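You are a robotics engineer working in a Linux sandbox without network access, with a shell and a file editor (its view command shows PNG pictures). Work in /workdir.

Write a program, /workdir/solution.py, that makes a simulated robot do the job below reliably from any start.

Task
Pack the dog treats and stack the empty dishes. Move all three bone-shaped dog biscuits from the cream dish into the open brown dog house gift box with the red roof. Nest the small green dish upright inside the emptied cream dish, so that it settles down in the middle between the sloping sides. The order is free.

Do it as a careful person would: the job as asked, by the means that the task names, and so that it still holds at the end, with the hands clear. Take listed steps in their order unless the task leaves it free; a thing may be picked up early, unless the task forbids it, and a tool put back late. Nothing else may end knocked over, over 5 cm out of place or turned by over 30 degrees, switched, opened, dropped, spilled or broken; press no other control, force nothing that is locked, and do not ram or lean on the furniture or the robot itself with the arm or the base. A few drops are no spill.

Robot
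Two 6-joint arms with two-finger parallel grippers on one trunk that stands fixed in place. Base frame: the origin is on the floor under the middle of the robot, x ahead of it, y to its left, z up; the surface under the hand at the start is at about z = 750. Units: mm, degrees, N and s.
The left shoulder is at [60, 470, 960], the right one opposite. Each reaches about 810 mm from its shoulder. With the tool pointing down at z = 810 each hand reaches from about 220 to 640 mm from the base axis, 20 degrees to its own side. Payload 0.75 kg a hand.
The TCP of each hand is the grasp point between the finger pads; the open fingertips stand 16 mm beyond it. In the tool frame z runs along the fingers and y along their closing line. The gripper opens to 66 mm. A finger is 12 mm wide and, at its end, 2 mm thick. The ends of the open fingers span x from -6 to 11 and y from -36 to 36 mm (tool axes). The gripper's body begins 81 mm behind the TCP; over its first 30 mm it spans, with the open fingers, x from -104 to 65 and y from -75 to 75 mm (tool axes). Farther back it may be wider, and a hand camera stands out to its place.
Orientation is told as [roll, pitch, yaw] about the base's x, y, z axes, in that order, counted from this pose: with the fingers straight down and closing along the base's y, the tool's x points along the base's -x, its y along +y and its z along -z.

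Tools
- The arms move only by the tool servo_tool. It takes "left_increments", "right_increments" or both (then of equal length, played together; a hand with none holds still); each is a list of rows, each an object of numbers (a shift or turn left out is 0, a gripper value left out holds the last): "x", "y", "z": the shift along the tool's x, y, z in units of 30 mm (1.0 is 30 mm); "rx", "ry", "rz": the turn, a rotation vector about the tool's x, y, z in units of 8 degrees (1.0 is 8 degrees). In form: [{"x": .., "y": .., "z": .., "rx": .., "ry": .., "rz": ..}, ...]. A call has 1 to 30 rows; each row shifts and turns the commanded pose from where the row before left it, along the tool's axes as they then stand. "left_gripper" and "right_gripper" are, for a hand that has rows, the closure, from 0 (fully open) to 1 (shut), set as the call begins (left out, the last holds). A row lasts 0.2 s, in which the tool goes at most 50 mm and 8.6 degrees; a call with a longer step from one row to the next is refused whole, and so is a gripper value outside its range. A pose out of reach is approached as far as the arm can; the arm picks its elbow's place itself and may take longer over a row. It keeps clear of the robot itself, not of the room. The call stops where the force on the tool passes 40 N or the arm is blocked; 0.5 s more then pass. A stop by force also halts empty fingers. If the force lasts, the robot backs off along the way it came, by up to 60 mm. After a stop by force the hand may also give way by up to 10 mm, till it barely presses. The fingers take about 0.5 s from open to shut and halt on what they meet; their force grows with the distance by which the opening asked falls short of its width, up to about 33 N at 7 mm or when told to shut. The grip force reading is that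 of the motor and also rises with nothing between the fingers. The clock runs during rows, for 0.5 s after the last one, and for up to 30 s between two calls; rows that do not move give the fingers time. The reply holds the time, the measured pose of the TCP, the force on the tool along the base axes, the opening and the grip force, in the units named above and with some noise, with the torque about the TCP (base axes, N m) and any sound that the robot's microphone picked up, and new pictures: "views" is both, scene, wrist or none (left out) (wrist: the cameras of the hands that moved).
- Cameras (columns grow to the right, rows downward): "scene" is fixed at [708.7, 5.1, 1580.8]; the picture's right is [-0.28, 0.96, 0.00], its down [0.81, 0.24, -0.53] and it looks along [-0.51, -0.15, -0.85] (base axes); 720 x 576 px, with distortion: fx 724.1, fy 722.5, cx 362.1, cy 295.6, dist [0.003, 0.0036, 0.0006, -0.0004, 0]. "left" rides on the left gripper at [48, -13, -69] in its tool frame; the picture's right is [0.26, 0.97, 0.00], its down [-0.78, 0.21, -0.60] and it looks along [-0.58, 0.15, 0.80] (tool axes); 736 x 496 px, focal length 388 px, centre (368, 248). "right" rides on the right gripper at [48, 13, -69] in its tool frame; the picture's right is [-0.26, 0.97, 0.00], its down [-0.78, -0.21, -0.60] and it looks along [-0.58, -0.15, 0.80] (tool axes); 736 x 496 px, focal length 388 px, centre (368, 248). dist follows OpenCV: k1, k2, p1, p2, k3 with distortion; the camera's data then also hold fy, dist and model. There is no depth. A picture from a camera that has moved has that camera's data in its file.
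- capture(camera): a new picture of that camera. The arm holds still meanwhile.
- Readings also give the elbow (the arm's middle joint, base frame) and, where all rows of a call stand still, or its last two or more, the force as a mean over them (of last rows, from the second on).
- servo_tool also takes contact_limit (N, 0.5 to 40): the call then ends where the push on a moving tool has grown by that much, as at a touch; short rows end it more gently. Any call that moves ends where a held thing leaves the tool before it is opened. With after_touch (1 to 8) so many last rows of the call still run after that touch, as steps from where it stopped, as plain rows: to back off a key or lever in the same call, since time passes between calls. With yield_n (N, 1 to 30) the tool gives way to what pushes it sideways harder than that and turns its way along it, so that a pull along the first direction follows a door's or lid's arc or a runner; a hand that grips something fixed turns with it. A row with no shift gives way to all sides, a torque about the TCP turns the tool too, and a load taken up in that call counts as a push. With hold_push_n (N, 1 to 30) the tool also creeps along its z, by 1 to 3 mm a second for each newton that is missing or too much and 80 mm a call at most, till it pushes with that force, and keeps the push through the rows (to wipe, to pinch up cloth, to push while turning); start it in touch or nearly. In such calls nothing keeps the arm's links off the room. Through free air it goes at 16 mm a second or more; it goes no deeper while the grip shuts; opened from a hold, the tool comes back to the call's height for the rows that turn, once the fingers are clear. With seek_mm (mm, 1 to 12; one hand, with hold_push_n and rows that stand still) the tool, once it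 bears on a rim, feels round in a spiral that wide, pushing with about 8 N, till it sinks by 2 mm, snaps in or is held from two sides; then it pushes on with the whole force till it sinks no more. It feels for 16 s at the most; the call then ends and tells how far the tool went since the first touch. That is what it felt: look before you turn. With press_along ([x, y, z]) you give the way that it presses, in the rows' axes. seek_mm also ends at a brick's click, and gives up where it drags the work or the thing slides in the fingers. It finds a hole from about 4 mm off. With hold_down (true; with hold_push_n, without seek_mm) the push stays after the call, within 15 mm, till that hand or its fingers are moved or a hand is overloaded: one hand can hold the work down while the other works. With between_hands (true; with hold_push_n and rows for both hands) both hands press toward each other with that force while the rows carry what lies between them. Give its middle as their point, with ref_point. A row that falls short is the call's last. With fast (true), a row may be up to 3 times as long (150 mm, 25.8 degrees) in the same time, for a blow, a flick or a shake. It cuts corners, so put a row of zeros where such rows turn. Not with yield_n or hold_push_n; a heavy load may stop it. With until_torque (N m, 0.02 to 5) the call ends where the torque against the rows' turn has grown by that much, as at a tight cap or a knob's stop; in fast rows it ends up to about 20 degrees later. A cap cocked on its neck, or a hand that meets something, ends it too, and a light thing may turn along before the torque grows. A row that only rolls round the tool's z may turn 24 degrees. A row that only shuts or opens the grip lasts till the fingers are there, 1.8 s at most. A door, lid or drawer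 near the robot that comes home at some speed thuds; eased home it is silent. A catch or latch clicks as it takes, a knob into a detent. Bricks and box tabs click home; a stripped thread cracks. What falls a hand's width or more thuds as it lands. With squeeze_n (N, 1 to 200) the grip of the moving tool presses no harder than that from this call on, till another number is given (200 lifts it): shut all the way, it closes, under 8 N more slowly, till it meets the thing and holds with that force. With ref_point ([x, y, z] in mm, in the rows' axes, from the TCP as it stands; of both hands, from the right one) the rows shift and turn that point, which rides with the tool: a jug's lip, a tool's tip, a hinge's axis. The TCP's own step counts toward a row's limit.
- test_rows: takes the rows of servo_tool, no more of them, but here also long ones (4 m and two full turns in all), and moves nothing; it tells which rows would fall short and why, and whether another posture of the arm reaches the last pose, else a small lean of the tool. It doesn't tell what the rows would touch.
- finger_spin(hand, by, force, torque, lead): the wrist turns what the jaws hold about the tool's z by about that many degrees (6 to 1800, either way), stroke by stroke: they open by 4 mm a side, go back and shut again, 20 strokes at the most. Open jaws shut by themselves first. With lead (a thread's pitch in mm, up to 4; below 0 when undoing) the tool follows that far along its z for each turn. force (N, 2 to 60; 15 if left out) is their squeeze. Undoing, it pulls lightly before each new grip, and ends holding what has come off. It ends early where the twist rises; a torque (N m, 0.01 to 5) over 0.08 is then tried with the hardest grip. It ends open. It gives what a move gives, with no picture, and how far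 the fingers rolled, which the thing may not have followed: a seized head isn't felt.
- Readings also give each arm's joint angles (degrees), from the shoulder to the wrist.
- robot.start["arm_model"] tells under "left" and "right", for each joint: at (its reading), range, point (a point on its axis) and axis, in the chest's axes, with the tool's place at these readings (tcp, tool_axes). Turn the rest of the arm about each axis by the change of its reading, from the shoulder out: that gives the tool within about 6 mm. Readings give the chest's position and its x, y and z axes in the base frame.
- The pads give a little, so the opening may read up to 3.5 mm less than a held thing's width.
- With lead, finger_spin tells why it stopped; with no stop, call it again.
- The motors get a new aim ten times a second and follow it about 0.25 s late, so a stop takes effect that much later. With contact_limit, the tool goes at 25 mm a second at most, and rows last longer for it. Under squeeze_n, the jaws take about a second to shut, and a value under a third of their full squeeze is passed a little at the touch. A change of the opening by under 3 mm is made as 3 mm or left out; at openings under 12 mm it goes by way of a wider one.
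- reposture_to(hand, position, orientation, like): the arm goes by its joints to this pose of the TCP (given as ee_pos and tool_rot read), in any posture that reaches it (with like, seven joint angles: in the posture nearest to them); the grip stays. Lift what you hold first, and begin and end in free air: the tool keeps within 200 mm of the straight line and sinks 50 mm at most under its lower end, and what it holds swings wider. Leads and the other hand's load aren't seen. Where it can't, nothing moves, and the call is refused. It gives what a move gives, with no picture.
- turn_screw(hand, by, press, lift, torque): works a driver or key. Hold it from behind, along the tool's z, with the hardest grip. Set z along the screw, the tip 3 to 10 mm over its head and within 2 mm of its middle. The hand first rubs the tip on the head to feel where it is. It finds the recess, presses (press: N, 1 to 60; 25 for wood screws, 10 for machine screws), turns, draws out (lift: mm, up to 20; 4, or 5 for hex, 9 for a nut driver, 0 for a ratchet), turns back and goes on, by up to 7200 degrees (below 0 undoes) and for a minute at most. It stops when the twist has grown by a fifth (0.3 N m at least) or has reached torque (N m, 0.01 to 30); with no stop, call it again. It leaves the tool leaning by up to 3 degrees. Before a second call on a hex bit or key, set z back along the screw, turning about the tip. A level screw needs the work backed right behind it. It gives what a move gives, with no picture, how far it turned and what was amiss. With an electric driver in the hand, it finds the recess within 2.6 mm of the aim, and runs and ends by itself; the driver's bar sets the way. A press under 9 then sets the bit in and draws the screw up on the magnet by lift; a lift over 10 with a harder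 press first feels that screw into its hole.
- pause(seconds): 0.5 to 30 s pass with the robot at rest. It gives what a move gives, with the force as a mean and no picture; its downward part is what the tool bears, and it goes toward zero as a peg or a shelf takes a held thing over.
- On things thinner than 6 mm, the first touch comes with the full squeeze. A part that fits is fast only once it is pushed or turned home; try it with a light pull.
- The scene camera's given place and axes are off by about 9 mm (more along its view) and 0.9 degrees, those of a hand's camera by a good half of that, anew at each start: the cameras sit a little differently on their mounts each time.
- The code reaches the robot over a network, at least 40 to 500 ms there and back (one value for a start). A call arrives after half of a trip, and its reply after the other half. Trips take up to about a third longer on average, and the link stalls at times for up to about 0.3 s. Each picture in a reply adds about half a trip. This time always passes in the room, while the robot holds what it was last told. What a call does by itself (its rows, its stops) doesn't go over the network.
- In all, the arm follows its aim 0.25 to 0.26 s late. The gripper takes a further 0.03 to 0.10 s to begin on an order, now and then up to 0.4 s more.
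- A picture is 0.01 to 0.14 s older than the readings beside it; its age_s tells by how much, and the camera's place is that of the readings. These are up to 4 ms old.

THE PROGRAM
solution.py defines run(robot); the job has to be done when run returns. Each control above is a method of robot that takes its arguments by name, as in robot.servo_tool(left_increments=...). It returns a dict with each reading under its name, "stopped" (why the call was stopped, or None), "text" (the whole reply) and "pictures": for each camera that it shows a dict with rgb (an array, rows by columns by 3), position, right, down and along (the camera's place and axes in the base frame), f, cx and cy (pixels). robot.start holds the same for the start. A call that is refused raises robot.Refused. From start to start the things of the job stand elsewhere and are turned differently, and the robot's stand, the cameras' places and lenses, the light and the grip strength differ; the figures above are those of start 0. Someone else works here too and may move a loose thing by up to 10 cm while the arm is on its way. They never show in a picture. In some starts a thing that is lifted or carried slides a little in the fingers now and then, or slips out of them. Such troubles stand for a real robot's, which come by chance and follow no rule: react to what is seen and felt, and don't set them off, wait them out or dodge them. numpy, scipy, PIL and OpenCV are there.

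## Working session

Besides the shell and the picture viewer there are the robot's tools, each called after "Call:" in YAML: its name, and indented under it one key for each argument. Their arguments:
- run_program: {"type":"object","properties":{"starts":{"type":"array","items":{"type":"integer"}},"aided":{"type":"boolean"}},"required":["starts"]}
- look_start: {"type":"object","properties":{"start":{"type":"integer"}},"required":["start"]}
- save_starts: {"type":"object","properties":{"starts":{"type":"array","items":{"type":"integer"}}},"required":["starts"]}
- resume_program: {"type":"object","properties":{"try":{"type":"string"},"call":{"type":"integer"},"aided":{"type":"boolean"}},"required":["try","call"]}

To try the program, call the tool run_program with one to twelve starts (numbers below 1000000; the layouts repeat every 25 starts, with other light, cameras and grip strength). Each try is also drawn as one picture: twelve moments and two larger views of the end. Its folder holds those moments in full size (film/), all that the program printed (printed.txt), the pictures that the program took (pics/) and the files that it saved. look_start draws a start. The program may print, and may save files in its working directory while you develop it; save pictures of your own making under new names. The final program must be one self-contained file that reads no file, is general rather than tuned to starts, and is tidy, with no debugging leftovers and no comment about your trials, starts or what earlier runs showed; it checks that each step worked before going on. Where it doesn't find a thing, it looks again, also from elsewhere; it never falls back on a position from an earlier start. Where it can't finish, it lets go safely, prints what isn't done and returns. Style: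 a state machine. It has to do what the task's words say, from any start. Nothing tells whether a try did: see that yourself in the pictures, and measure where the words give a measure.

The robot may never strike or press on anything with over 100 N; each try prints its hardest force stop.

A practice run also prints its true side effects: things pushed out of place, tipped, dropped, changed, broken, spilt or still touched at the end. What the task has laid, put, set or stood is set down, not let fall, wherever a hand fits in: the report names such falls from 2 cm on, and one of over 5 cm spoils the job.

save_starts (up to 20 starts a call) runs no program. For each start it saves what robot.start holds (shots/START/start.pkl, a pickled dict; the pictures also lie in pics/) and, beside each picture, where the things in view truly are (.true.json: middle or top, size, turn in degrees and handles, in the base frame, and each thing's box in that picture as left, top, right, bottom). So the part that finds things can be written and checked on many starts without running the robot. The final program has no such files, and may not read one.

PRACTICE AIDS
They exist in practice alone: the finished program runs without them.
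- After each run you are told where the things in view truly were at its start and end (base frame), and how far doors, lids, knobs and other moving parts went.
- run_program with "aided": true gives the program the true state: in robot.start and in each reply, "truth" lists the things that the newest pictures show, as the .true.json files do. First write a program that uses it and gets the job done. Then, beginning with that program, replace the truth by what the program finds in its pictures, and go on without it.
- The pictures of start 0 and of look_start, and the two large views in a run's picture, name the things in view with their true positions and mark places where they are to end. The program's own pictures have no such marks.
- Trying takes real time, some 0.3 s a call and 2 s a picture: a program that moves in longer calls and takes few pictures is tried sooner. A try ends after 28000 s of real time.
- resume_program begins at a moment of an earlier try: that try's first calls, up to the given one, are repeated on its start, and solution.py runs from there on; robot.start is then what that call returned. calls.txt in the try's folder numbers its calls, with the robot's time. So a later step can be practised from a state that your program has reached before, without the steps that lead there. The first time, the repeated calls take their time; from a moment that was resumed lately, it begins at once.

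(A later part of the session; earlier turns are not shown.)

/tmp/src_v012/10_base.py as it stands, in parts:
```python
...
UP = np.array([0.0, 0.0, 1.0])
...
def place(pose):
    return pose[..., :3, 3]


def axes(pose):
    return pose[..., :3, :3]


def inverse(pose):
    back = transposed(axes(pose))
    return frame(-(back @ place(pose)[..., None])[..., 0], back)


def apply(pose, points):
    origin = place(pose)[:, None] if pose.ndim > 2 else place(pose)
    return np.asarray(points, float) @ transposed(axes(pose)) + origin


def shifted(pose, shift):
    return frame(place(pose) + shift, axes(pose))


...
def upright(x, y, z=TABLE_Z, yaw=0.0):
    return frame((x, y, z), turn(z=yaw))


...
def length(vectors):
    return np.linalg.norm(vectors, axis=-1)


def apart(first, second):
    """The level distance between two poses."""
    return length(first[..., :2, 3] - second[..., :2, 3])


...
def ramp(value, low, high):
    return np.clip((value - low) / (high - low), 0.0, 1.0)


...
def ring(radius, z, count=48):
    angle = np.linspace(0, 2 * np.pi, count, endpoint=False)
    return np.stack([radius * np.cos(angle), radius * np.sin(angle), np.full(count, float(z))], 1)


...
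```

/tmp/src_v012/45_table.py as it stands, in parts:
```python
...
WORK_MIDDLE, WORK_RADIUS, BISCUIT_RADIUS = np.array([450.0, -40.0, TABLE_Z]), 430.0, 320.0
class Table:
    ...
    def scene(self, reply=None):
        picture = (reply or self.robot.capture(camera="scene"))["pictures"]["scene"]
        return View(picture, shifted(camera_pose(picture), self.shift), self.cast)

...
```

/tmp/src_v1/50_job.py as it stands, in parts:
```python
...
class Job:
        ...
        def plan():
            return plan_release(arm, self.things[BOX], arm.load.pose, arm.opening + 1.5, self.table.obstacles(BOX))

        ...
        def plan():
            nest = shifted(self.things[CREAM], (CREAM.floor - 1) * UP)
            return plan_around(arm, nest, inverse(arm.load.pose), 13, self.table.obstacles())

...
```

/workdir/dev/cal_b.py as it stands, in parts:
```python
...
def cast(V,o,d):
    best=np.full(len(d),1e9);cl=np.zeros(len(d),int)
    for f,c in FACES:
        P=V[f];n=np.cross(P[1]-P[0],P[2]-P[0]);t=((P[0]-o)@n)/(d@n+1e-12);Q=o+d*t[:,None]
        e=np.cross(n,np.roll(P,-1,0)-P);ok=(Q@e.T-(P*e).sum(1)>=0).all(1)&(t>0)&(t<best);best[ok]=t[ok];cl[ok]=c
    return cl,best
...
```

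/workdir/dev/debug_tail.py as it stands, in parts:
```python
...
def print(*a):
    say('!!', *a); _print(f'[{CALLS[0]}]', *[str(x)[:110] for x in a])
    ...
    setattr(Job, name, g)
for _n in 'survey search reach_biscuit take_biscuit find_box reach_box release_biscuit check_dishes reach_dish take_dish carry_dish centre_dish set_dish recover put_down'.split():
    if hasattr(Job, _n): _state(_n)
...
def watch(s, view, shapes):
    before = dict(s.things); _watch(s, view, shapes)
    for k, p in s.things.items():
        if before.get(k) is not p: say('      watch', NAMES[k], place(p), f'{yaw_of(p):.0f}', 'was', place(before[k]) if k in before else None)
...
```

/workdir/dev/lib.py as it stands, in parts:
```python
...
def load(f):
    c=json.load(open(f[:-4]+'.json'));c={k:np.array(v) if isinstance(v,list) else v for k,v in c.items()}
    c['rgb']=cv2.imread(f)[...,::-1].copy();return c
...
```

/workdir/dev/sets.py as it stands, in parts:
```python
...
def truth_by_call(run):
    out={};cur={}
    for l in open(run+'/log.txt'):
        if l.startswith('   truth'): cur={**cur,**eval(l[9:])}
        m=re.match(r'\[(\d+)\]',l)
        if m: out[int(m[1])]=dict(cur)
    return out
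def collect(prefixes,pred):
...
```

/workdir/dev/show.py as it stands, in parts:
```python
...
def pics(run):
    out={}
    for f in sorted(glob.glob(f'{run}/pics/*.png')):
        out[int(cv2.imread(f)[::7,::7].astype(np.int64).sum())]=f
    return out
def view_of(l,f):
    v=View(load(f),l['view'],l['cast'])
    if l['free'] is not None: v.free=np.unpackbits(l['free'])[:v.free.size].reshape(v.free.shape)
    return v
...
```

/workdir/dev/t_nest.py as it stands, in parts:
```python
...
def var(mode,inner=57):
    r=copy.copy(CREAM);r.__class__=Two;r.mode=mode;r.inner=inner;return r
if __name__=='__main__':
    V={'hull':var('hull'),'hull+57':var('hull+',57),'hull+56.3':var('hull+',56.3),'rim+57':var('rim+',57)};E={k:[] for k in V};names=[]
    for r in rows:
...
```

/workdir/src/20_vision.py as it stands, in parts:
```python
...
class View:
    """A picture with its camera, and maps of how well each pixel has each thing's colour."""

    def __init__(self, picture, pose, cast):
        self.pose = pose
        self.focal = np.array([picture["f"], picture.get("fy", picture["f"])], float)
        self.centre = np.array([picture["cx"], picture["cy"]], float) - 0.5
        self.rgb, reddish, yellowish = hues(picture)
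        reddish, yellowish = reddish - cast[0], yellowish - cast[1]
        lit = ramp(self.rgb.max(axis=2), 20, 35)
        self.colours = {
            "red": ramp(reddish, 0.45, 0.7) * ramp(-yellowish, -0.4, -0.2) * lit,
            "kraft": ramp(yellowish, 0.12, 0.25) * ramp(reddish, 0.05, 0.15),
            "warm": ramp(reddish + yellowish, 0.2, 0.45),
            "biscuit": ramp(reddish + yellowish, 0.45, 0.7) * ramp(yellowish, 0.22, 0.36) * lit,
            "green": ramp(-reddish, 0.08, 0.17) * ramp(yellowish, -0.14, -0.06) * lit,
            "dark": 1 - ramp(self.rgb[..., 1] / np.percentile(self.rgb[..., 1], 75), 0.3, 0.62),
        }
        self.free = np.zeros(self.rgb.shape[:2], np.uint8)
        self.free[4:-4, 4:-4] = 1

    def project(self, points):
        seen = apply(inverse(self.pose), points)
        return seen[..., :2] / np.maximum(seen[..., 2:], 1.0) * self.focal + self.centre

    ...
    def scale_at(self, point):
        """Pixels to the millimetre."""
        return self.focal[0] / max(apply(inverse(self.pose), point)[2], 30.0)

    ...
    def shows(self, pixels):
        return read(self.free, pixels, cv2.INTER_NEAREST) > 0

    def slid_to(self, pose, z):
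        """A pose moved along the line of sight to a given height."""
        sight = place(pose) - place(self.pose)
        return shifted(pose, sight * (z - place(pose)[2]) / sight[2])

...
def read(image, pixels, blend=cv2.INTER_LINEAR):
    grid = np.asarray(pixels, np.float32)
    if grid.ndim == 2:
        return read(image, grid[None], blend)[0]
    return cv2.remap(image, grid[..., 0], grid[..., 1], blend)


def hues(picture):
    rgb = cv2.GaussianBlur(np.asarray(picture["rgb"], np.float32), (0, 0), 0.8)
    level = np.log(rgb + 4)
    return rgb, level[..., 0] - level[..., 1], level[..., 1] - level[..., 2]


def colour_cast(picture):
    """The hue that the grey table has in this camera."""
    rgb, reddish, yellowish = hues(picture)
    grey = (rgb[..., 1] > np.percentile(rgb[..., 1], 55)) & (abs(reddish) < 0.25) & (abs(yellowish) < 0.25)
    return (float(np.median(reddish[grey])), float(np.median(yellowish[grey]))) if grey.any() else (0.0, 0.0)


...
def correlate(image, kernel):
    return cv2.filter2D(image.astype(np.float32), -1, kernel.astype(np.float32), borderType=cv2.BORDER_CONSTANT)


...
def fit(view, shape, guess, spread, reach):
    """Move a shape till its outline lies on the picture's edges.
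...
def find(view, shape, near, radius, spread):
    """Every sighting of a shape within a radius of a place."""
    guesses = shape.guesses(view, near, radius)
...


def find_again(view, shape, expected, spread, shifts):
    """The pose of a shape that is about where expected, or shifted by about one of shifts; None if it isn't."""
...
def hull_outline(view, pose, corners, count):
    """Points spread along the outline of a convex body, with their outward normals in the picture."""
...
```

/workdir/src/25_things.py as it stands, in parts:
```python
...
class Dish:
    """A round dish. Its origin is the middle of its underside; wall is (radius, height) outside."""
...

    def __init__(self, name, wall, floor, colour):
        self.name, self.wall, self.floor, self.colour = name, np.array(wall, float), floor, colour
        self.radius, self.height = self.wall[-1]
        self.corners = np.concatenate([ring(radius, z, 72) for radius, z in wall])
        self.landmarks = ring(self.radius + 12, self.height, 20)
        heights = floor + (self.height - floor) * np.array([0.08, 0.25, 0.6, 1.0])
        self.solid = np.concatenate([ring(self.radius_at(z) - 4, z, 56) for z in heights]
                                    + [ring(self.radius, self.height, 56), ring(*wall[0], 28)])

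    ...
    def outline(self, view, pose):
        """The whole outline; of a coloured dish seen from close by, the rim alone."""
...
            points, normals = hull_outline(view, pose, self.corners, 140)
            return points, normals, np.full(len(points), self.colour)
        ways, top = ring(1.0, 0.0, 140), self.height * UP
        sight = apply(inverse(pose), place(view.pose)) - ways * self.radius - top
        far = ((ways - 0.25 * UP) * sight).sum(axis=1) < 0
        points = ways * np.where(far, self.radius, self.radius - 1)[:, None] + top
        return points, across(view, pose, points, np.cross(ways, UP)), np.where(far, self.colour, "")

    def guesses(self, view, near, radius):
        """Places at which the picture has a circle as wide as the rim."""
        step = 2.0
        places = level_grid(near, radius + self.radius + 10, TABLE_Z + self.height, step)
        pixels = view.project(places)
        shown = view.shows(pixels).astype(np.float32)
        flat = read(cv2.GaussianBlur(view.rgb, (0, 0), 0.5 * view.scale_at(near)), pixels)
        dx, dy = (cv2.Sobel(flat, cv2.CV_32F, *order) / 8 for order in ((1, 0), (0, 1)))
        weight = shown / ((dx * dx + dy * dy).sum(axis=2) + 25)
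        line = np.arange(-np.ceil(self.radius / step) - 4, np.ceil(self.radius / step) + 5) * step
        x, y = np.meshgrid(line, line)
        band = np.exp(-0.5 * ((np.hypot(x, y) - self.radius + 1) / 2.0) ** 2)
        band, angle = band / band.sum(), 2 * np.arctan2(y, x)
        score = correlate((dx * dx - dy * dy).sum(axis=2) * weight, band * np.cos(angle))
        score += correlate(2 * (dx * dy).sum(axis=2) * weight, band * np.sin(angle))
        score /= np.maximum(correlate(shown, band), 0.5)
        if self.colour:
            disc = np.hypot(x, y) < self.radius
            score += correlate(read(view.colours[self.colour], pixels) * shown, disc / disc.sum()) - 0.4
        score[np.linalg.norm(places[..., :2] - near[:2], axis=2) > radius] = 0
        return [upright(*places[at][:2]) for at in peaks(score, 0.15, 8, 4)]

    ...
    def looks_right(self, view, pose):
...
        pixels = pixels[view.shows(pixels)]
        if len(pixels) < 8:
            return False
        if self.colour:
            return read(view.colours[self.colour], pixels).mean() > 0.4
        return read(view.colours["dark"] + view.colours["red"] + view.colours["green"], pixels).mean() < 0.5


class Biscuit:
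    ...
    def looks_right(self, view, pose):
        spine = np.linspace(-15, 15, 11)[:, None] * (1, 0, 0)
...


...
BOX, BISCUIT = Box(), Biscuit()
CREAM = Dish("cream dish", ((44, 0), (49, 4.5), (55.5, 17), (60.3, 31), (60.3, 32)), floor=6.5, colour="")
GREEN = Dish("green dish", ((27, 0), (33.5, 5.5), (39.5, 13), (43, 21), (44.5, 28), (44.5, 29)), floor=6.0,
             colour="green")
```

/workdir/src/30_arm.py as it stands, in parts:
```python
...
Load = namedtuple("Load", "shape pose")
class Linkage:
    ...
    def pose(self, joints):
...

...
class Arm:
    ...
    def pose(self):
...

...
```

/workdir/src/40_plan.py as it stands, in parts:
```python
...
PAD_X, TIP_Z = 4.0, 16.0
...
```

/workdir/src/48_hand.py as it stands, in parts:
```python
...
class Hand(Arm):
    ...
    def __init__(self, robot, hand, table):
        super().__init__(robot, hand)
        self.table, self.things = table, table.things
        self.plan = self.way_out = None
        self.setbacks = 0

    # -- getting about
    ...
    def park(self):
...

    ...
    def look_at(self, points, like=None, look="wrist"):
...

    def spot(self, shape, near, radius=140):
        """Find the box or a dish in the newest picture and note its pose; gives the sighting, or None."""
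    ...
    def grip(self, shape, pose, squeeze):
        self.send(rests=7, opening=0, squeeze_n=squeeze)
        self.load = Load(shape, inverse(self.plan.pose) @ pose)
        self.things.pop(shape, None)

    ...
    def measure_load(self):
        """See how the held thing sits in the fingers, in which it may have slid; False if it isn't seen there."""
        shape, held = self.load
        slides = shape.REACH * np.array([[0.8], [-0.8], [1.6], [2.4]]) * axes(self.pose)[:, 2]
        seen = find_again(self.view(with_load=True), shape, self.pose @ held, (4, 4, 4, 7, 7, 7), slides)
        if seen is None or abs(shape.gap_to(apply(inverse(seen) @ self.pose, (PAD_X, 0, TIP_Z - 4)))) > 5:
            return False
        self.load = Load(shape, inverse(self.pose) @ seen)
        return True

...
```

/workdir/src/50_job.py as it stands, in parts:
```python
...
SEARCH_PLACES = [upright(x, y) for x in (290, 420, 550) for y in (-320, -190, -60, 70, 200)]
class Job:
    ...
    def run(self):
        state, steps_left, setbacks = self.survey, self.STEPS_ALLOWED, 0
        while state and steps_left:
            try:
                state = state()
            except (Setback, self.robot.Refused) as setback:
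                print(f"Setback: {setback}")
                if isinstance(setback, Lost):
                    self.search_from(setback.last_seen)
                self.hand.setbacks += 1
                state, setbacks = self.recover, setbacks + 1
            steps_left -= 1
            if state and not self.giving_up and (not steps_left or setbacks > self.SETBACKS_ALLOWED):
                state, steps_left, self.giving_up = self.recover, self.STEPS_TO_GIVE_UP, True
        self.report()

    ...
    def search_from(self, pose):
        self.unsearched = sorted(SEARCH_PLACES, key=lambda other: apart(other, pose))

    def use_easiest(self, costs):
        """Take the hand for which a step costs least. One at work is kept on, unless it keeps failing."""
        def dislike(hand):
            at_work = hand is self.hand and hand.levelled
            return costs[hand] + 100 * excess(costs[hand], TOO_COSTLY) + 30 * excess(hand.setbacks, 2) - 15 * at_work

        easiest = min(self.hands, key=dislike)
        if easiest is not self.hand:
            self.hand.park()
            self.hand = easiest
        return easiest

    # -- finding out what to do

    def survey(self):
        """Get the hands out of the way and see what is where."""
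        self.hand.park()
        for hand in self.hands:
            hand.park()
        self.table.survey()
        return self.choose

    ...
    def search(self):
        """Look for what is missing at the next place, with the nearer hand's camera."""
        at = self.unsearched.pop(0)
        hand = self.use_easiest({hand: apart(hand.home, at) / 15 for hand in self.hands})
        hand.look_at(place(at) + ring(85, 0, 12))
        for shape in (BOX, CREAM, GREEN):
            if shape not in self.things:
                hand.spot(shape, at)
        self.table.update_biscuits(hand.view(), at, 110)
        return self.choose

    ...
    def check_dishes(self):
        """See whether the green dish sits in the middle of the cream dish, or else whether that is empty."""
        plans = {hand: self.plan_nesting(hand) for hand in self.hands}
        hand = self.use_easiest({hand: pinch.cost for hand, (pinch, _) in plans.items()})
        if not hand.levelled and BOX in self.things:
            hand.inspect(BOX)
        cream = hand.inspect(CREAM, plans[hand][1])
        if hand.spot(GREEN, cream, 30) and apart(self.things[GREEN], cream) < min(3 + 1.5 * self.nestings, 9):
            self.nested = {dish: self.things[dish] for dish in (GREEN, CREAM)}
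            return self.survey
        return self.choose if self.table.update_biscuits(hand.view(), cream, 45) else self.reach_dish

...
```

View /tmp/a.png

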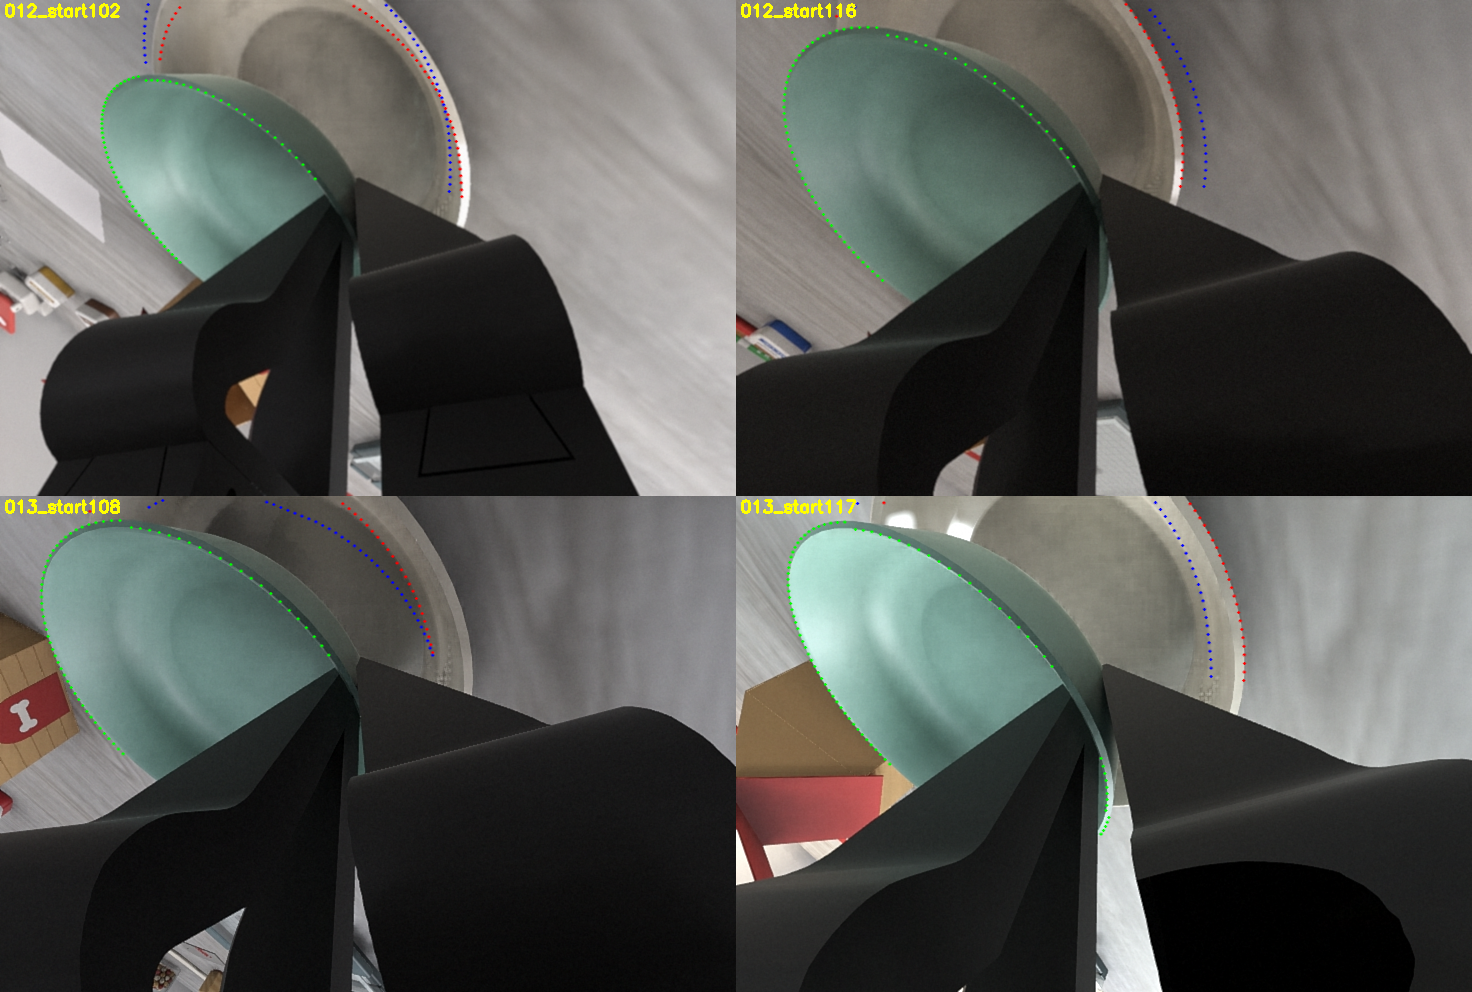

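```bash
cd /workdir && cat > dev/t_tmp.py <<'EOF'
from dev.t_nest import *
def tint(v,f,lo,hi,blur,white):
    _,r,y=hues(load(f));w=r+y-v.cast[0]-v.cast[1]
    if blur: w=cv2.GaussianBlur(w,(0,0),blur)
    m=ramp(w,lo,hi)*ramp(-w,-.4,-.25)
    if white: m=np.maximum(m,ramp(v.rgb.max(axis=2),235,250))
    v.colours['cream']=m.astype(np.float32)
C=copy.copy(CREAM);C.colour='cream';C.outline=lambda view,pose:(lambda p,n:(p,n,np.full(len(p),'cream')))(*hull_outline(view,pose,C.corners,140))
G={}
for par in (None,(0.0,.08,0,0),(0.0,.08,0,1),(0.02,.07,1.2,1),(-0.02,.12,1.2,1),(0.02,.07,1.2,0)):
    e=[];names=[]
    for r in rows:
        if not r['c']: continue
        tool=r['g']['tool'];k=(r['run'],r['call'])
        if k not in G: G[k]=find_again(view_of(r['g'],r['file']),GREEN,tool@r['anchor'],(4,4,4,7,7,7),7*np.array([[.8],[-.8],[1.6],[2.4]])*axes(tool)[:,2])
        g=G[k];v=view_of(r['c'],r['file']);true=np.array(r['tc'][:2])-r['tg'][:2];names.append(k);sh=C if par else CREAM
        if par: tint(v,r['file'],*par)
        best=fit(v,sh,r['cguess'],(6,6,3,.5,.5,3),7)
        for s in ring(10,0,6):
            if best.support<.85: best=max(best,fit(v,sh,shifted(r['cguess'],s),(6,6,3,.5,.5,3),7),key=merit)
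        c=v.slid_to(upright(*(apply(best.pose,32*UP)-32*UP)),750)
        e.append([*(place(c)[:2]-apply(g,14*UP)[:2]-true),best.support,*(place(best.pose)[:2]-apply(g,14*UP)[:2]-true)])
    e=np.array(e);n=length(e[:,:2]);n2=length(e[:,3:]);print(par,'err',np.percentile(n,[50,75,90,100]),'unslid',np.percentile(n2,[50,75,90,100]),'sup',np.percentile(e[:,2]*100,[0,10,50]),[(names[i][0][-3:],names[i][1],e[i,:2]) for i in np.argsort(-n)[:4]])
EOF
python3 -m dev.t_tmp
```

```text
None err [1.5 2.8 4.5 9.7] unslid [ 1.7  2.5  3.7 10.2] sup [62.8 69.6 97.9] [('108', 65, array([9.7, 0.7])), ('116', 59, array([-7.8,  2.4])), ('102', 61, array([7.9, 1.5])), ('113', 59, array([ 5.4, -2.5]))]Traceback (most recent call last):
  File "<frozen runpy>", line 203, in _run_module_as_main
  File "<frozen runpy>", line 88, in _run_code
  File "/workdir/dev/t_tmp.py", line 17, in <module>
    if par: tint(v,r['file'],*par)
            ~~~~^^^^^^^^^^^^^^^^^^
  File "/workdir/dev/t_tmp.py", line 3, in tint
    _,r,y=hues(load(f));w=r+y-v.cast[0]-v.cast[1]
                              ^^^^^^
AttributeError: 'View' object has no attribute 'cast'
```

```bash
cd /workdir && sed -i "s/v=View(load(f),l\['view'\],l\['cast'\])/&;v.cast=l['cast']/" dev/show.py && python3 -m dev.t_tmp
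```

```text
None err [1.5 2.8 4.5 9.7] unslid [ 1.7  2.5  3.7 10.2] sup [62.8 69.6 97.9] [('108', 65, array([9.7, 0.7])), ('116', 59, array([-7.8,  2.4])), ('102', 61, array([7.9, 1.5])), ('113', 59, array([ 5.4, -2.5]))]
(0.0, 0.08, 0, 0) err [1.8 2.8 3.3 8.2] unslid [1.8 2.6 3.4 7.3] sup [42.2 56.3 85.6] [('116', 59, array([-7.8,  2.4])), ('116', 60, array([-3.5, -0.1])), ('113', 59, array([2.9, 2. ])), ('102', 62, array([ 1.9, -2.8]))]
(0.0, 0.08, 0, 1) err [1.7 2.9 3.4 8.1] unslid [1.8 2.4 3.1 7.4] sup [42.3 52.1 86.2] [('116', 59, array([-7.7,  2.5])), ('102', 63, array([4.4, 0.1])), ('102', 81, array([4.2, 0.9])), ('116', 60, array([-3.5, -0.1]))]
(0.02, 0.07, 1.2, 1) err [1.8 2.9 3.5 8.2] unslid [1.8 2.5 3.1 7.4] sup [15.2 43.9 75.6] [('116', 59, array([-7.8,  2.4])), ('102', 63, array([4.7, 0.6])), ('102', 60, array([4.7, 0.3])), ('102', 61, array([4.5, 0. ]))]
(-0.02, 0.12, 1.2, 1) err [1.8 3.  4.2 8.2] unslid [1.7 2.7 3.4 7.4] sup [44.8 66.  85.5] [('116', 59, array([-7.8,  2.4])), ('102', 63, array([5. , 0.8])), ('102', 97, array([4.9, 0.4])), ('102', 61, array([4.7, 0.2]))]
(0.02, 0.07, 1.2, 0) err [1.8 2.8 3.3 8.2] unslid [1.9 2.6 3.2 7.4] sup [15.2 43.7 73.9] [('116', 59, array([-7.8,  2.4])), ('102', 60, array([ 2.7, -2.6])), ('113', 59, array([3. , 2.1])), ('116', 60, array([-3.6, -0.1]))]
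```

```bash
cd /workdir && python3 - <<'EOF'
s=open('dev/t_tmp.py').read()
pre='''
import inspect,textwrap
src=textwrap.dedent(open('src/20_vision.py').read().split("    def edges")[1].split("\\n\\n\\ndef read")[0].join(["    def edges",""]))
src=src.replace("worth *= fall > 0.4 * fall.max(axis=1, keepdims=True) + 0.05","ok = fall > 0.4 * fall.max(axis=1, keepdims=True) + 0.05\\n        worth *= ok if colour!='cream' else (1-MODE[1]*match[:,12:]) if MODE[0]=='abs' else np.where(ok,1,MODE[1]) if MODE[0]=='soft' else (fall>=0.4*fall.max(axis=1,keepdims=True)-MODE[1])")
import dev.lib as LB
LB.MODE=['abs',.8];exec(src,LB.__dict__);LB.View.edges=LB.edges
'''
s=s.replace("C=copy.copy",pre+"C=copy.copy",1)
s=s.replace("for par in (None,(0.0,.08,0,0),(0.0,.08,0,1),(0.02,.07,1.2,1),(-0.02,.12,1.2,1),(0.02,.07,1.2,0)):","for mode,par in ((('abs',.8),(0.0,.08,0,0)),(('abs',.8),(0.0,.08,0,1)),(('abs',.9),(0.02,.08,0,0)),(('soft',.4),(0.0,.08,0,0)),(('soft',.25),(0.0,.1,0,0)),(('rel',.1),(0.0,.1,0,0)),(('rel',.2),(0.0,.1,0,0))):\n    LB.MODE[:]=mode;print(mode,end=' ')")
open('dev/t_tmp.py','w').write(s)
EOF
python3 -m dev.t_tmp
```

```text
('abs', 0.8) (0.0, 0.08, 0, 0) err [1.4 2.5 3.3 8.2] unslid [1.7 2.5 3.  7.4] sup [52.9 65.6 94.4] [('116', 59, array([-7.8,  2.4])), ('102', 60, array([ 2.7, -2.6])), ('116', 60, array([-3.5, -0.1])), ('113', 59, array([2.9, 1.9]))]
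('abs', 0.8) (0.0, 0.08, 0, 1) err [1.4 2.6 3.5 8.2] unslid [1.7 2.5 2.9 7.4] sup [52.9 65.6 94.4] [('116', 59, array([-7.8,  2.4])), ('102', 63, array([4.9, 0.8])), ('102', 60, array([ 4.9, -0. ])), ('102', 81, array([4.6, 0.7]))]
('abs', 0.9) (0.02, 0.08, 0, 0) err [1.4 2.5 3.3 8.2] unslid [1.7 2.3 2.9 7.4] sup [48.  65.3 93.4] [('116', 59, array([-7.8,  2.4])), ('102', 60, array([5.1, 0. ])), ('102', 81, array([4.6, 0.6])), ('116', 60, array([-3.5, -0.1]))]
('soft', 0.4) (0.0, 0.08, 0, 0) err [ 1.5  2.7  3.3 11.2] unslid [1.7 2.7 3.3 8.1] sup [36.3 68.9 96.7] [('108', 65, array([10.5,  3.8])), ('116', 59, array([-7.8,  2.5])), ('116', 60, array([-3.5, -0.1])), ('113', 59, array([2.9, 1.9]))]
('soft', 0.25) (0.0, 0.1, 0, 0) err [1.6 2.6 3.2 8.1] unslid [1.7 2.6 3.1 7.4] sup [58.  68.1 92.3] [('116', 59, array([-7.8,  2.5])), ('116', 60, array([-3.5, -0.1])), ('113', 59, array([2.9, 1.9])), ('102', 62, array([ 1.9, -2.8]))]
('rel', 0.1) (0.0, 0.1, 0, 0) err [ 1.5  2.6  3.3 10.3] unslid [1.7 2.7 3.4 9.6] sup [60.8 67.  95.1] [('108', 65, array([10.2,  1.6])), ('102', 63, array([ 7.7, -2.8])), ('116', 59, array([-7.8,  2.5])), ('101', 59, array([4.5, 1.4]))]
('rel', 0.2) (0.0, 0.1, 0, 0) err [ 1.8  2.8  4.2 10.7] unslid [ 1.8  2.8  4.2 10.9] sup [58.  66.3 93.9] [('108', 65, array([10.2,  3. ])), ('102', 63, array([ 7.7, -2.8])), ('116', 59, array([-7.8,  2.5])), ('102', 75, array([ 3.7, -5.2]))]
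```

```bash
cd /workdir && cat > dev/t_tmp.py <<'EOF'
from dev.show import *
from dev.sets import truth_by_call
out=[]
for run in sorted(glob.glob('runs/01[123]*')):
    L=[l for l in pickle.load(open(run+'/log.pkl','rb')) if l['kind']=='fit' and l['name']=='CREAM' and l['support']>.45];P=pics(run);T=truth_by_call(run);cache={};done=set()
    for l in sorted(L,key=lambda l:(l['call'],l['key'],-l['support'])):
        cs=[c for c in T if c<=l['call']+1 and 'treat dis' in T[c]]
        if not cs: continue
        t=T[max(cs)]['treat dis'][0];d=length(place(l['pose'])[:2]-t[:2])
        if d<80:
            if l['key'] in done: continue
            done.add(l['key'])
        if l['key'] not in cache:
            v=view_of(l,P[l['key']]);_,r,y=hues(load(P[l['key']]));cache={l['key']:(v,r+y-sum(l['cast']),sum(colour_cast(load(P[l['key']])))-sum(l['cast']))}
        v,w,dc=cache[l['key']]
        px=v.project(apply(l['pose'],ring(55,30,144)));px=px[v.shows(px)]
        p,n=hull_outline(v,l['pose'],CREAM.corners,140);po=v.project(apply(l['pose'],p))+n*5*v.scale_at(place(l['pose']));po=po[v.shows(po)]
        if len(px)<8 or len(po)<8: continue
        a,b=np.median(read(w,px)),np.median(read(w,po))
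        out.append((d,l['scene'],l['support'],a,b,a-b,dc,read(ramp(w,0,.08)*ramp(-w,-.4,-.25),px).mean(),read(ramp(w,0,.08)*ramp(-w,-.4,-.25),po).mean(),int(run[-3:]),l['call']))
o=np.array(out,float);np.set_printoptions(precision=3)
for sc in (0,1):
    good=o[(o[:,0]<(28 if sc else 16))&(o[:,1]==sc)&(o[:,2]>.7)];bad=o[(o[:,0]>80)&(o[:,1]==sc)]
    print('scene',sc,'good',len(good),'sup in out diff dcast min mout\n',np.percentile(good[:,2:9],[0,1,5,50,95,100],axis=0));print(good[np.argsort(good[:,7])[:4]][:,[2,3,4,7,9,10]]);print('bad',len(bad),'\n',np.percentile(bad[:,2:9],[50,90,99,100],axis=0))
EOF
python3 -m dev.t_tmp
```

```text
scene 0 good 271 sup in out diff dcast min mout
 [[ 0.718  0.04  -0.043  0.025 -0.036  0.538  0.009]
 [ 0.769  0.058 -0.024  0.044 -0.033  0.597  0.047]
 [ 0.833  0.071 -0.012  0.063 -0.011  0.647  0.07 ]
 [ 0.965  0.109  0.013  0.097  0.005  0.912  0.238]
 [ 1.     0.145  0.047  0.125  0.028  1.     0.537]
 [ 1.     0.16   0.082  0.15   0.062  1.     0.774]]
[[  0.944   0.071   0.013   0.538 106.     30.   ]
 [  0.91    0.092   0.014   0.55  123.     45.   ]
 [  1.      0.04   -0.01    0.592 120.     31.   ]
 [  0.947   0.065   0.009   0.599 106.     61.   ]]
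bad 32 
 [[ 0.505 -0.061 -0.063  0.003 -0.009  0.     0.   ]
 [ 0.546 -0.06  -0.055  0.005 -0.004  0.     0.   ]
 [ 0.601 -0.018 -0.008  0.006  0.001  0.032  0.023]
 [ 0.613 -0.    -0.007  0.007  0.001  0.043  0.027]]
scene 1 good 445 sup in out diff dcast min mout
 [[ 0.704 -0.035 -0.047 -0.013 -0.005  0.367  0.053]
 [ 0.713  0.034 -0.021  0.026 -0.004  0.472  0.102]
 [ 0.74   0.057 -0.007  0.042 -0.002  0.599  0.144]
 [ 0.923  0.092  0.018  0.073  0.     0.824  0.313]
 [ 0.977  0.126  0.036  0.114  0.004  0.983  0.449]
 [ 1.     0.148  0.063  0.163  0.011  1.     0.584]]
[[  0.743   0.024  -0.024   0.367 104.     53.   ]
 [  0.712  -0.035  -0.021   0.414 122.     63.   ]
 [  0.744   0.031  -0.026   0.414 104.     54.   ]
 [  0.964   0.032  -0.01    0.445 106.     46.   ]]
bad 197 
 [[ 0.552 -0.052 -0.038 -0.008  0.     0.     0.011]
 [ 0.642  0.002  0.005  0.006  0.002  0.089  0.1  ]
 [ 0.68   0.393  0.026  0.361  0.004  0.317  0.286]
 [ 0.682  0.728  0.032  0.705  0.006  0.416  0.314]]
```

```bash
cd /workdir && python3 - <<'EOF'
from dev.ed import sub
sub(20,'''            "warm": ramp(reddish + yellowish, 0.2, 0.45),
''','''            "cream": ramp(reddish + yellowish, -0.05, 0.15) * ramp(-reddish - yellowish, -0.4, -0.25),
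            "warm": ramp(reddish + yellowish, 0.2, 0.45),
''')
sub(20,'''            worth *= fall > 0.4 * fall.max(axis=1, keepdims=True) + 0.05
''','''            worth *= np.maximum(fall > 0.4 * fall.max(axis=1, keepdims=True) + 0.05, self.FAINT.get(colour, 0.0))
''')
sub(20,'''colour."""

    def __init__(self, picture, pose, cast):''','''colour."""

    # With these colours, an edge at which the colour isn't seen to end still counts by so much.
    FAINT = {"cream": 0.3}

    def __init__(self, picture, pose, cast):''')
sub(25,'''        """The whole outline; of a coloured dish seen from close by, the rim alone."""
        if not self.colour or view.scale_at(place(pose)) < 2.0:
''','''        """The whole outline; from close by, where the colour is strong enough, the rim alone."""
        if self.colour in view.FAINT or view.scale_at(place(pose)) < 2.0:
''')
sub(25,'''        if self.colour:
            disc = np.hypot(x, y) < self.radius
            score += correlate(read(view.colours[self.colour], pixels) * shown, disc / disc.sum()) - 0.4
''','''        wall = abs(np.hypot(x, y) - self.radius + 8) < 7
        score += correlate(read(view.colours[self.colour], pixels) * shown, wall / wall.sum()) - 0.4
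''')
sub(25,'''        pixels = view.project(apply(pose, ring(self.radius - 3, self.height, 144)))
        pixels = pixels[view.shows(pixels)]
        if len(pixels) < 8:
            return False
        if self.colour:
            return read(view.colours[self.colour], pixels).mean() > 0.4
        return read(view.colours["dark"] + view.colours["red"] + view.colours["green"], pixels).mean() < 0.5
''','''        """Whether the wall has more of the dish's colour than its surroundings have."""
        points, normals = hull_outline(view, pose, self.corners, 140)
        around = view.project(apply(pose, points)) + 5 * view.scale_at(place(pose)) * normals
        wall = view.project(apply(pose, ring(self.radius - 4.5, self.height - 1.5, 140)))
        wall, around = (read(view.colours[self.colour], each)[view.shows(each)] for each in (wall, around))
        return min(len(wall), len(around)) > 7 and np.median(wall) > max(np.median(around) + 0.08, 0.35)
''')
sub(25,'''(60.3, 32)), floor=6.5, colour="")
GREEN = Dish("green dish", ((27, 0), (33.5, 5.5), (39.5, 13), (43, 21), (44.5, 28), (44.5, 29)), floor=6.0,
             colour="green")''','''(60.3, 32)), floor=6.5)
GREEN = Dish("green", ((27, 0), (33.5, 5.5), (39.5, 13), (43, 21), (44.5, 28), (44.5, 29)), floor=6.0)''')
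sub(25,'Dish("cream dish"','Dish("cream"')
sub(25,'''    def __init__(self, name, wall, floor, colour):
        self.name, self.wall, self.floor, self.colour = name, np.array(wall, float), floor, colour
''','''    def __init__(self, colour, wall, floor):
        self.name, self.colour, self.wall, self.floor = f"{colour} dish", colour, np.array(wall, float), floor
''')
# --- the load is always measured from how it was gripped
sub(48,'''        self.plan = self.way_out = None
        self.setbacks = 0
''','''        self.plan = self.way_out = self.gripped = None
        self.setbacks = 0
''')
sub(48,'''        self.load = Load(shape, inverse(self.plan.pose) @ pose)
''','''        self.load = self.gripped = Load(shape, inverse(self.plan.pose) @ pose)
''')
sub(48,'''        shape, held = self.load
''','''        shape, held = self.gripped
''')
sub(48,'(PAD_X, 0, TIP_Z - 4)))) > 5:','(PAD_X, 0, TIP_Z - 4)))) > 9:')
# --- start picture, search order, parking
sub(45,'''    def survey(self):
        view = self.scene()
''','''    def survey(self, reply=None):
        view = self.scene(reply)
''')
sub(50,'state, steps_left, setbacks = self.survey,','state, steps_left, setbacks = self.begin,')
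sub(50,'''    def survey(self):
''','''    def begin(self):
        self.table.survey(self.robot.start)
        return self.choose if len(self.things) == 3 and self.table.biscuits else self.survey

    def survey(self):
''')
sub(50,'''        easiest = min(self.hands, key=dislike)
        if easiest is not self.hand:
            self.hand.park()
            self.hand = easiest
        return easiest
''','''        easiest, other = sorted(self.hands, key=dislike)
        other.park()
        self.hand = easiest
        return easiest
''')
sub(50,'''        self.unsearched = sorted(SEARCH_PLACES, key=lambda other: apart(other, pose))
''','''        """Set up a search that begins at the cream dish and then spreads from a pose."""
        self.unsearched = sorted(SEARCH_PLACES, key=lambda other: apart(other, pose))
        if CREAM in self.things:
            self.unsearched.insert(0, self.things[CREAM])
''')
sub(50,'''        hand.look_at(place(at) + ring(85, 0, 12))
        for shape in (BOX, CREAM, GREEN):
            if shape not in self.things:
                hand.spot(shape, at)
''','''        hand.look_at(place(at) + ring(85, 0, 12), look="both")
        missing = [shape for shape in (BOX, CREAM, GREEN) if shape not in self.things and not hand.spot(shape, at)]
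        self.table.watch(self.table.scene(hand.reply), missing)
''')
sub(50,'min(3 + 1.5 * self.nestings, 9)','min(3.5 + 1.5 * self.nestings, 9)')
EOF
sed -i "s/for _n in 'survey search/for _n in 'begin survey search/" dev/debug_tail.py
cat > dev/t_cream.py <<'EOF'
"""all logged cream searches again: found / missed / false"""
from dev.show import *
from dev.sets import truth_by_call
res={0:[],1:[],2:[]}
for run in sorted(sum((glob.glob(f'runs/{p}*') for p in sys.argv[1:]),[])):
    L=[l for l in pickle.load(open(run+'/log.pkl','rb')) if l['kind']=='fit' and l['name']=='CREAM'];P=pics(run);T=truth_by_call(run)
    for key in dict.fromkeys(l['key'] for l in L):
        ls=[l for l in L if l['key']==key];l=ls[0]
        cs=[c for c in T if c<=l['call']+1 and 'treat dis' in T[c]]
        if not cs: continue
        t=upright(*T[max(cs)]['treat dis'][0][:2]);v=view_of(l,P[key])
        old=max([x['support'] for x in ls if apart(x['pose'],t)<30],default=0)
        if l['spread'][0]==6:
            p=find_again(v,CREAM,l['guess'],l['spread'],ring(10,0,6));f=[] if p is None else [fit(v,CREAM,p,l['spread'],2)];k=2
        else: f=find(v,CREAM,WORK_MIDDLE if l['scene'] else place(l['guess']),WORK_RADIUS if l['scene'] else 140,l['spread']);k=int(l['scene'])
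        good=[x for x in f if apart(x.pose,t)<30];bad=[x for x in f if apart(x.pose,t)>=30]
        res[k].append((old,good[0].support if good else 0))
        if bad or (not good and old>.7): print(run[5:],l['call'],k,'old',round(old,2),'new',[round(x.support,2) for x in good],'false',[(place(x.pose)[:2].round().tolist(),round(x.support,2)) for x in bad],os.path.basename(P[key]))
for k,r in res.items():
    r=np.array(r)*100;ok=r[:,0]>70;print(k,len(r),'old',np.percentile(r[ok,0],[0,2,10,50]),'new',np.percentile(r[ok,1],[0,2,10,50]),'gained',((r[:,0]<50)&(r[:,1]>50)).sum())
EOF
python3 -m dev.t_cream 013 012_start10 012_start116; python3 -m dev.t_scene | awk -F'|' '{print $1,$3,$4}' | column -c 200
```

```text
012_start104 53 1 old 0.74 new [] false [] 069_scene.png
012_start104 54 1 old 0.74 new [] false [] 070_scene.png
012_start105 3 1 old 0.94 new [] false [([367.0, 38.0], np.float64(0.7))] 004_scene.png
013_start105 3 1 old 0.94 new [] false [([367.0, 37.0], np.float64(0.7))] 004_scene.png
013_start117 4 1 old 0.74 new [] false [] 005_scene.png
0 121 old [74.9 82.2 85.8 93. ] new [59.8 66.7 72.9 80.9] gained 0
1 338 old [70.4 71.8 75.6 92.3] new [ 0.  52.9 63.1 80.3] gained 12
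2 96 old [71.8 77.1 84.5 98.6] new [64.8 70.2 78.2 93.9] gained 0bash: column: command not found
```

```bash
cd /workdir && python3 - <<'EOF'
from dev.ed import sub
sub(25,'''        """The whole outline; from close by, where the colour is strong enough, the rim alone."""
        if self.colour in view.FAINT or view.scale_at(place(pose)) < 2.0:
            points, normals = hull_outline(view, pose, self.corners, 140)
            return points, normals, np.full(len(points), self.colour)
        ways, top''','''        """A faint colour is of use only from close by, and a strong one then shows the rim by itself."""
        close, faint = view.scale_at(place(pose)) > 2.0, self.colour in view.FAINT
        if close and not faint:
            return self.rim_outline(view, pose)
        points, normals = hull_outline(view, pose, self.corners, 140)
        return points, normals, np.full(len(points), "" if faint and not close else self.colour)

    def rim_outline(self, view, pose):
        ways, top''')
EOF
python3 -m dev.t_cream 013 012_start10 012_start116; python3 -m dev.t_scene | awk -F'|' '{printf "%s%s%s%s", $1,$3,$4,(NR%3?" ||":"\n")}'; echo; python3 - <<'EOF'
import subprocess
s=open('/workdir/dev/t_nest.py').read()
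s=s.replace("V={'hull':var('hull'),'hull+57':var('hull+',57),'hull+56.3':var('hull+',56.3),'rim+57':var('rim+',57)}","V={'now':CREAM}")
open('/workdir/dev/t_nest.py','w').write(s)
EOF
python3 -m dev.t_nest
```

```text
013_start117 4 1 old 0.74 new [] false [] 005_scene.png
013_start124 54 1 old 0 new [np.float64(0.51)] false [([476.0, 313.0], np.float64(0.55))] 072_scene.png
013_start124 59 1 old 0 new [] false [([476.0, 317.0], np.float64(0.57))] 077_scene.png
013_start124 64 1 old 0 new [] false [([476.0, 315.0], np.float64(0.57)), ([322.0, -59.0], np.float64(0.5))] 082_scene.png
013_start124 70 1 old 0 new [np.float64(0.52)] false [([476.0, 317.0], np.float64(0.58))] 088_scene.png
013_start124 75 1 old 0 new [np.float64(0.52)] false [([475.0, 315.0], np.float64(0.56))] 093_scene.png
013_start124 80 1 old 0 new [np.float64(0.54)] false [([476.0, 315.0], np.float64(0.57))] 098_scene.png
013_start124 86 1 old 0 new [np.float64(0.52)] false [([476.0, 318.0], np.float64(0.59))] 104_scene.png
013_start124 93 1 old 0.68 new [np.float64(0.68)] false [([467.0, 321.0], np.float64(0.56))] 111_scene.png
013_start124 99 1 old 0.51 new [np.float64(0.51)] false [([467.0, 319.0], np.float64(0.58))] 117_scene.png
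013_start124 100 1 old 0.69 new [np.float64(0.68)] false [([466.0, 315.0], np.float64(0.61))] 118_scene.png
013_start124 101 1 old 0.58 new [np.float64(0.58)] false [([467.0, 318.0], np.float64(0.56))] 119_scene.png
0 121 old [74.9 82.2 85.8 93. ] new [80.7 82.1 86.1 93.5] gained 0
1 338 old [70.4 71.8 75.6 92.3] new [ 0.  72.  75.8 92.4] gained 18
2 96 old [71.8 77.1 84.5 98.6] new [64.8 70.2 82.7 93.9] gained 0
 0  cream 15.8 0.91 1.00  green 14.4 0.99 1.00  || 1  cream  4.0 0.92 1.00  green 11.9 0.57 1.00  || 2  cream 14.9 0.93 1.00  green 12.4 0.97 1.00 
 3  cream 10.2 0.93 1.00  green 13.7 0.96 1.00  || 4  cream  4.1 0.86 1.00  green 16.0 0.98 1.00  || 5  cream  4.2 1.00 1.00  green  9.9 0.99 1.00 
 6  cream 14.9 0.95 1.00  green 14.8 0.94 1.00  || 7  cream 21.8 0.96 1.00  green 22.5 0.95 1.00  || 8  cream 18.2 0.90 1.00  green 15.3 0.89 1.00 
 9  cream  9.6 0.99 1.00  green 13.5 0.88 1.00  ||10  cream 18.9 0.77 1.00  green 17.5 0.82 1.00  ||11  cream 25.6 0.84 1.00  green 24.8 0.89 1.00 
12  cream 18.7 0.91 1.00  green 13.3 0.91 1.00  ||13  cream 23.0 0.92 1.00  green 25.9 0.98 1.00  ||14  cream 14.1 0.95 1.00  green 15.0 0.95 1.00 
15  cream  4.9 0.96 1.00  green 10.5 0.96 1.00  ||16  cream 12.1 0.94 1.00  green 14.7 0.94 1.00  ||17  cream 10.6 0.90 1.00  green  7.9 0.97 1.00 
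18  cream 14.1 0.86 1.00  green 17.8 0.98 1.00  ||19  cream 17.6 1.00 1.00  green 23.6 0.96 1.00  ||20  cream 15.6 0.79 1.00  green 12.8 0.99 1.00 
21  cream  7.7 0.97 1.00  green 15.9 0.97 1.00  ||22  cream  6.2 0.96 1.00  green 13.3 0.85 1.00  ||23  cream  9.6 0.90 1.00  green 16.2 0.92 1.00 
24  cream 16.3 0.95 1.00  green 13.5 0.97 1.00  ||25  cream  2.7 0.88 1.00  green  5.5 0.92 1.00  ||26  cream 12.9 0.99 1.00  green 10.3 0.91 1.00 
27  cream 22.7 0.90 1.00  green 27.7 0.97 1.00  ||28  cream 10.1 0.91 1.00  green 19.2 0.92 1.00  ||29  cream  9.0 0.95 1.00  green 16.7 0.96 1.00 
30  cream 16.1 0.90 1.00  green 18.1 0.97 1.00  ||31  cream 23.6 0.78 1.00  green 31.7 0.80 1.00  ||32  cream 14.5 0.94 1.00  green  1.3 0.97 1.00 
33  cream 13.2 0.76 1.00  green 12.5 0.74 1.00  ||34  cream 11.6 0.95 1.00  green  5.2 0.97 1.00  ||35  cream 17.3 0.89 1.00  green 18.5 0.94 1.00 
36  cream  6.1 1.00 1.00  green  1.4 0.88 1.00  ||37  cream  8.9 0.90 1.00  green  3.7 0.98 1.00  ||38  cream  7.5 0.95 1.00  green  8.1 0.99 1.00 
39  cream 13.0 0.99 1.00  green 18.7 0.97 1.00  ||
now 64 mean [ 0.1 -0.1] err [2.  2.9 4.1 8.1] unslid [1.8 2.8 3.8 7.4] sup [52.6 67.8 92.3] [('tart116', 59, array([-7.8,  2.5])), ('tart102', 60, array([ 7.7, -0.3])), ('tart102', 63, array([ 7.5, -0.2]))]
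```

```bash
cd /workdir && cat > dev/t_tmp.py <<'EOF'
from dev.t_nest import *
G={}
for faint,lo,hi in ((.3,-.05,.15),(.2,-.05,.15),(.12,-.05,.15),(.25,-.02,.11),(.2,-.02,.11),(.2,-.04,.12),(.2,0,.1)):
    e=[];names=[];View.FAINT['cream']=faint
    for r in rows:
        if not r['c']: continue
        tool=r['g']['tool'];k=(r['run'],r['call'])
        if k not in G: G[k]=find_again(view_of(r['g'],r['file']),GREEN,tool@r['anchor'],(4,4,4,7,7,7),7*np.array([[.8],[-.8],[1.6],[2.4]])*axes(tool)[:,2])
        g=G[k];v=view_of(r['c'],r['file']);true=np.array(r['tc'][:2])-r['tg'][:2];names.append(k);sh=CREAM
        _,a,b=hues(load(r['file']));w=a+b-sum(v.cast);v.colours['cream']=(ramp(w,lo,hi)*ramp(-w,-.4,-.25)).astype(np.float32)
        best=fit(v,sh,r['cguess'],(6,6,3,.5,.5,3),7)
        for s in ring(10,0,6):
            if best.support<.85: best=max(best,fit(v,sh,shifted(r['cguess'],s),(6,6,3,.5,.5,3),7),key=merit)
        c=v.slid_to(upright(*(apply(best.pose,32*UP)-32*UP)),750)
        e.append([*(place(c)[:2]-apply(g,14*UP)[:2]-true),best.support,sh.looks_right(v,best.pose)])
    e=np.array(e);n=length(e[:,:2]);print(faint,lo,hi,'err',np.percentile(n,[50,75,90,100]),'sup',np.percentile(e[:,2]*100,[0,3,10,50]),'rej',(1-e[:,3]).sum(),[(names[i][0][-3:],names[i][1],round(n[i],1).item()) for i in np.argsort(-n)[:5]])
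EOF
python3 -m dev.t_tmp
```

```text
0.3 -0.05 0.15 err [2.  2.9 4.1 8.1] sup [52.6 64.1 67.8 92.3] rej 1.0 [('116', 59, 8.1), ('102', 60, 7.7), ('102', 63, 7.5), ('102', 146, 5.4), ('102', 97, 4.9)]
0.2 -0.05 0.15 err [1.9 2.8 3.4 8.1] sup [53.2 57.  68.1 87.7] rej 1.0 [('116', 59, 8.1), ('102', 63, 7.6), ('102', 146, 5.4), ('102', 97, 4.9), ('102', 145, 4.7)]
0.12 -0.05 0.15 err [1.8 2.8 3.5 7.6] sup [43.7 55.6 66.6 88.5] rej 1.0 [('102', 63, 7.6), ('116', 59, 6.1), ('102', 146, 5.4), ('102', 97, 4.9), ('102', 145, 4.7)]
0.25 -0.02 0.11 err [1.7 2.8 3.3 8.1] sup [55.8 61.7 69.9 91.9] rej 0.0 [('116', 59, 8.1), ('102', 146, 5.5), ('102', 145, 4.7), ('113', 59, 3.5), ('116', 60, 3.5)]
0.2 -0.02 0.11 err [1.7 2.6 3.3 8.2] sup [53.1 58.  67.3 89.7] rej 1.0 [('116', 59, 8.2), ('102', 145, 4.6), ('102', 60, 3.5), ('116', 60, 3.5), ('113', 59, 3.4)]
0.2 -0.04 0.12 err [1.7 2.7 3.5 8.2] sup [54.3 58.5 69.8 91.3] rej 1.0 [('116', 59, 8.2), ('102', 146, 5.6), ('102', 97, 4.9), ('102', 145, 4.7), ('102', 60, 3.7)]
0.2 0 0.1 err [1.6 2.6 3.1 8.1] sup [53.2 60.3 67.3 89. ] rej 0.0 [('116', 59, 8.1), ('116', 60, 3.5), ('113', 59, 3.5), ('102', 62, 3.4), ('102', 61, 3.3)]
```

```bash
cd /workdir && python3 - <<'EOF'
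from dev.ed import sub
sub(20,'ramp(reddish + yellowish, -0.05, 0.15)','ramp(reddish + yellowish, -0.02, 0.11)')
sub(20,'FAINT = {"cream": 0.3}','FAINT = {"cream": 0.25}')
sub(48,'''        if not found:
            return None
        seen = found[0].pose''','''        if not found or found[0].support < 0.6:
            return None
        seen = found[0].pose''')
EOF
cat > dev/t_tmp.py <<'EOF'
from dev.show import *
from dev.sets import collect
def stat(s,view,pose):
    points, normals = hull_outline(view, pose, s.corners, 140)
    around = view.project(apply(pose, points)) + 5 * view.scale_at(place(pose)) * normals
    wall = view.project(apply(pose, ring(s.radius - 4.5, s.height - 1.5, 140)))
    wall, around = (read(view.colours[s.colour], each)[view.shows(each)] for each in (wall, around))
    return np.median(wall),np.median(around),len(wall),len(around)
for name,D in (('CREAM',CREAM),('GREEN',GREEN)):
  for sp in (6,15,4):
    S=[l for l in collect(['012','013'],lambda l:l['name']==name and l['spread'][0]==sp) if l['support']>.64]
    if not S: continue
    o=np.array([stat(D,view_of(l,l['file']),l['pose']) for l in S]);d=o[:,0]-o[:,1]
    print(name,sp,len(S),'wall',np.percentile(o[:,0]*100,[0,2,10,50]),'diff',np.percentile(d*100,[0,2,10,50]),[(S[i]['run'][-3:],S[i]['call'],(o[i]*[100,100,1,1]).round()) for i in np.argsort(d)[:3]])
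EOF
python3 -m dev.t_tmp
```

```text
CREAM 6 103 wall [ 49.   56.1  84.9 100. ] diff [14.  21.5 44.2 68.9] [('102', 61, array([91., 77., 37., 39.])), ('102', 63, array([97., 79., 39., 39.])), ('113', 59, array([92., 71., 39., 39.]))]
CREAM 15 158 wall [50.  62.2 73.3 93.9] diff [25.7 42.8 51.  68.8] [('112', 59, array([ 58.,  33., 115., 102.])), ('101', 64, array([ 68.,  34., 140., 140.])), ('102', 153, array([ 62.,  25., 140., 140.]))]
GREEN 6 62 wall [100. 100. 100. 100.] diff [100. 100. 100. 100.] [('101', 52, array([100.,   0., 111., 117.])), ('102', 54, array([100.,   0., 112., 115.])), ('104', 46, array([100.,   0., 113., 117.]))]
GREEN 15 82 wall [100. 100. 100. 100.] diff [100. 100. 100. 100.] [('101', 51, array([100.,   0., 140., 140.])), ('101', 64, array([100.,   0., 140., 140.])), ('102', 53, array([100.,   0., 140., 138.]))]
GREEN 4 114 wall [100. 100. 100. 100.] diff [100. 100. 100. 100.] [('101', 56, array([100.,   0.,  78.,  87.])), ('101', 57, array([100.,   0.,  77.,  87.])), ('101', 58, array([100.,   0.,  77.,  87.]))]
```

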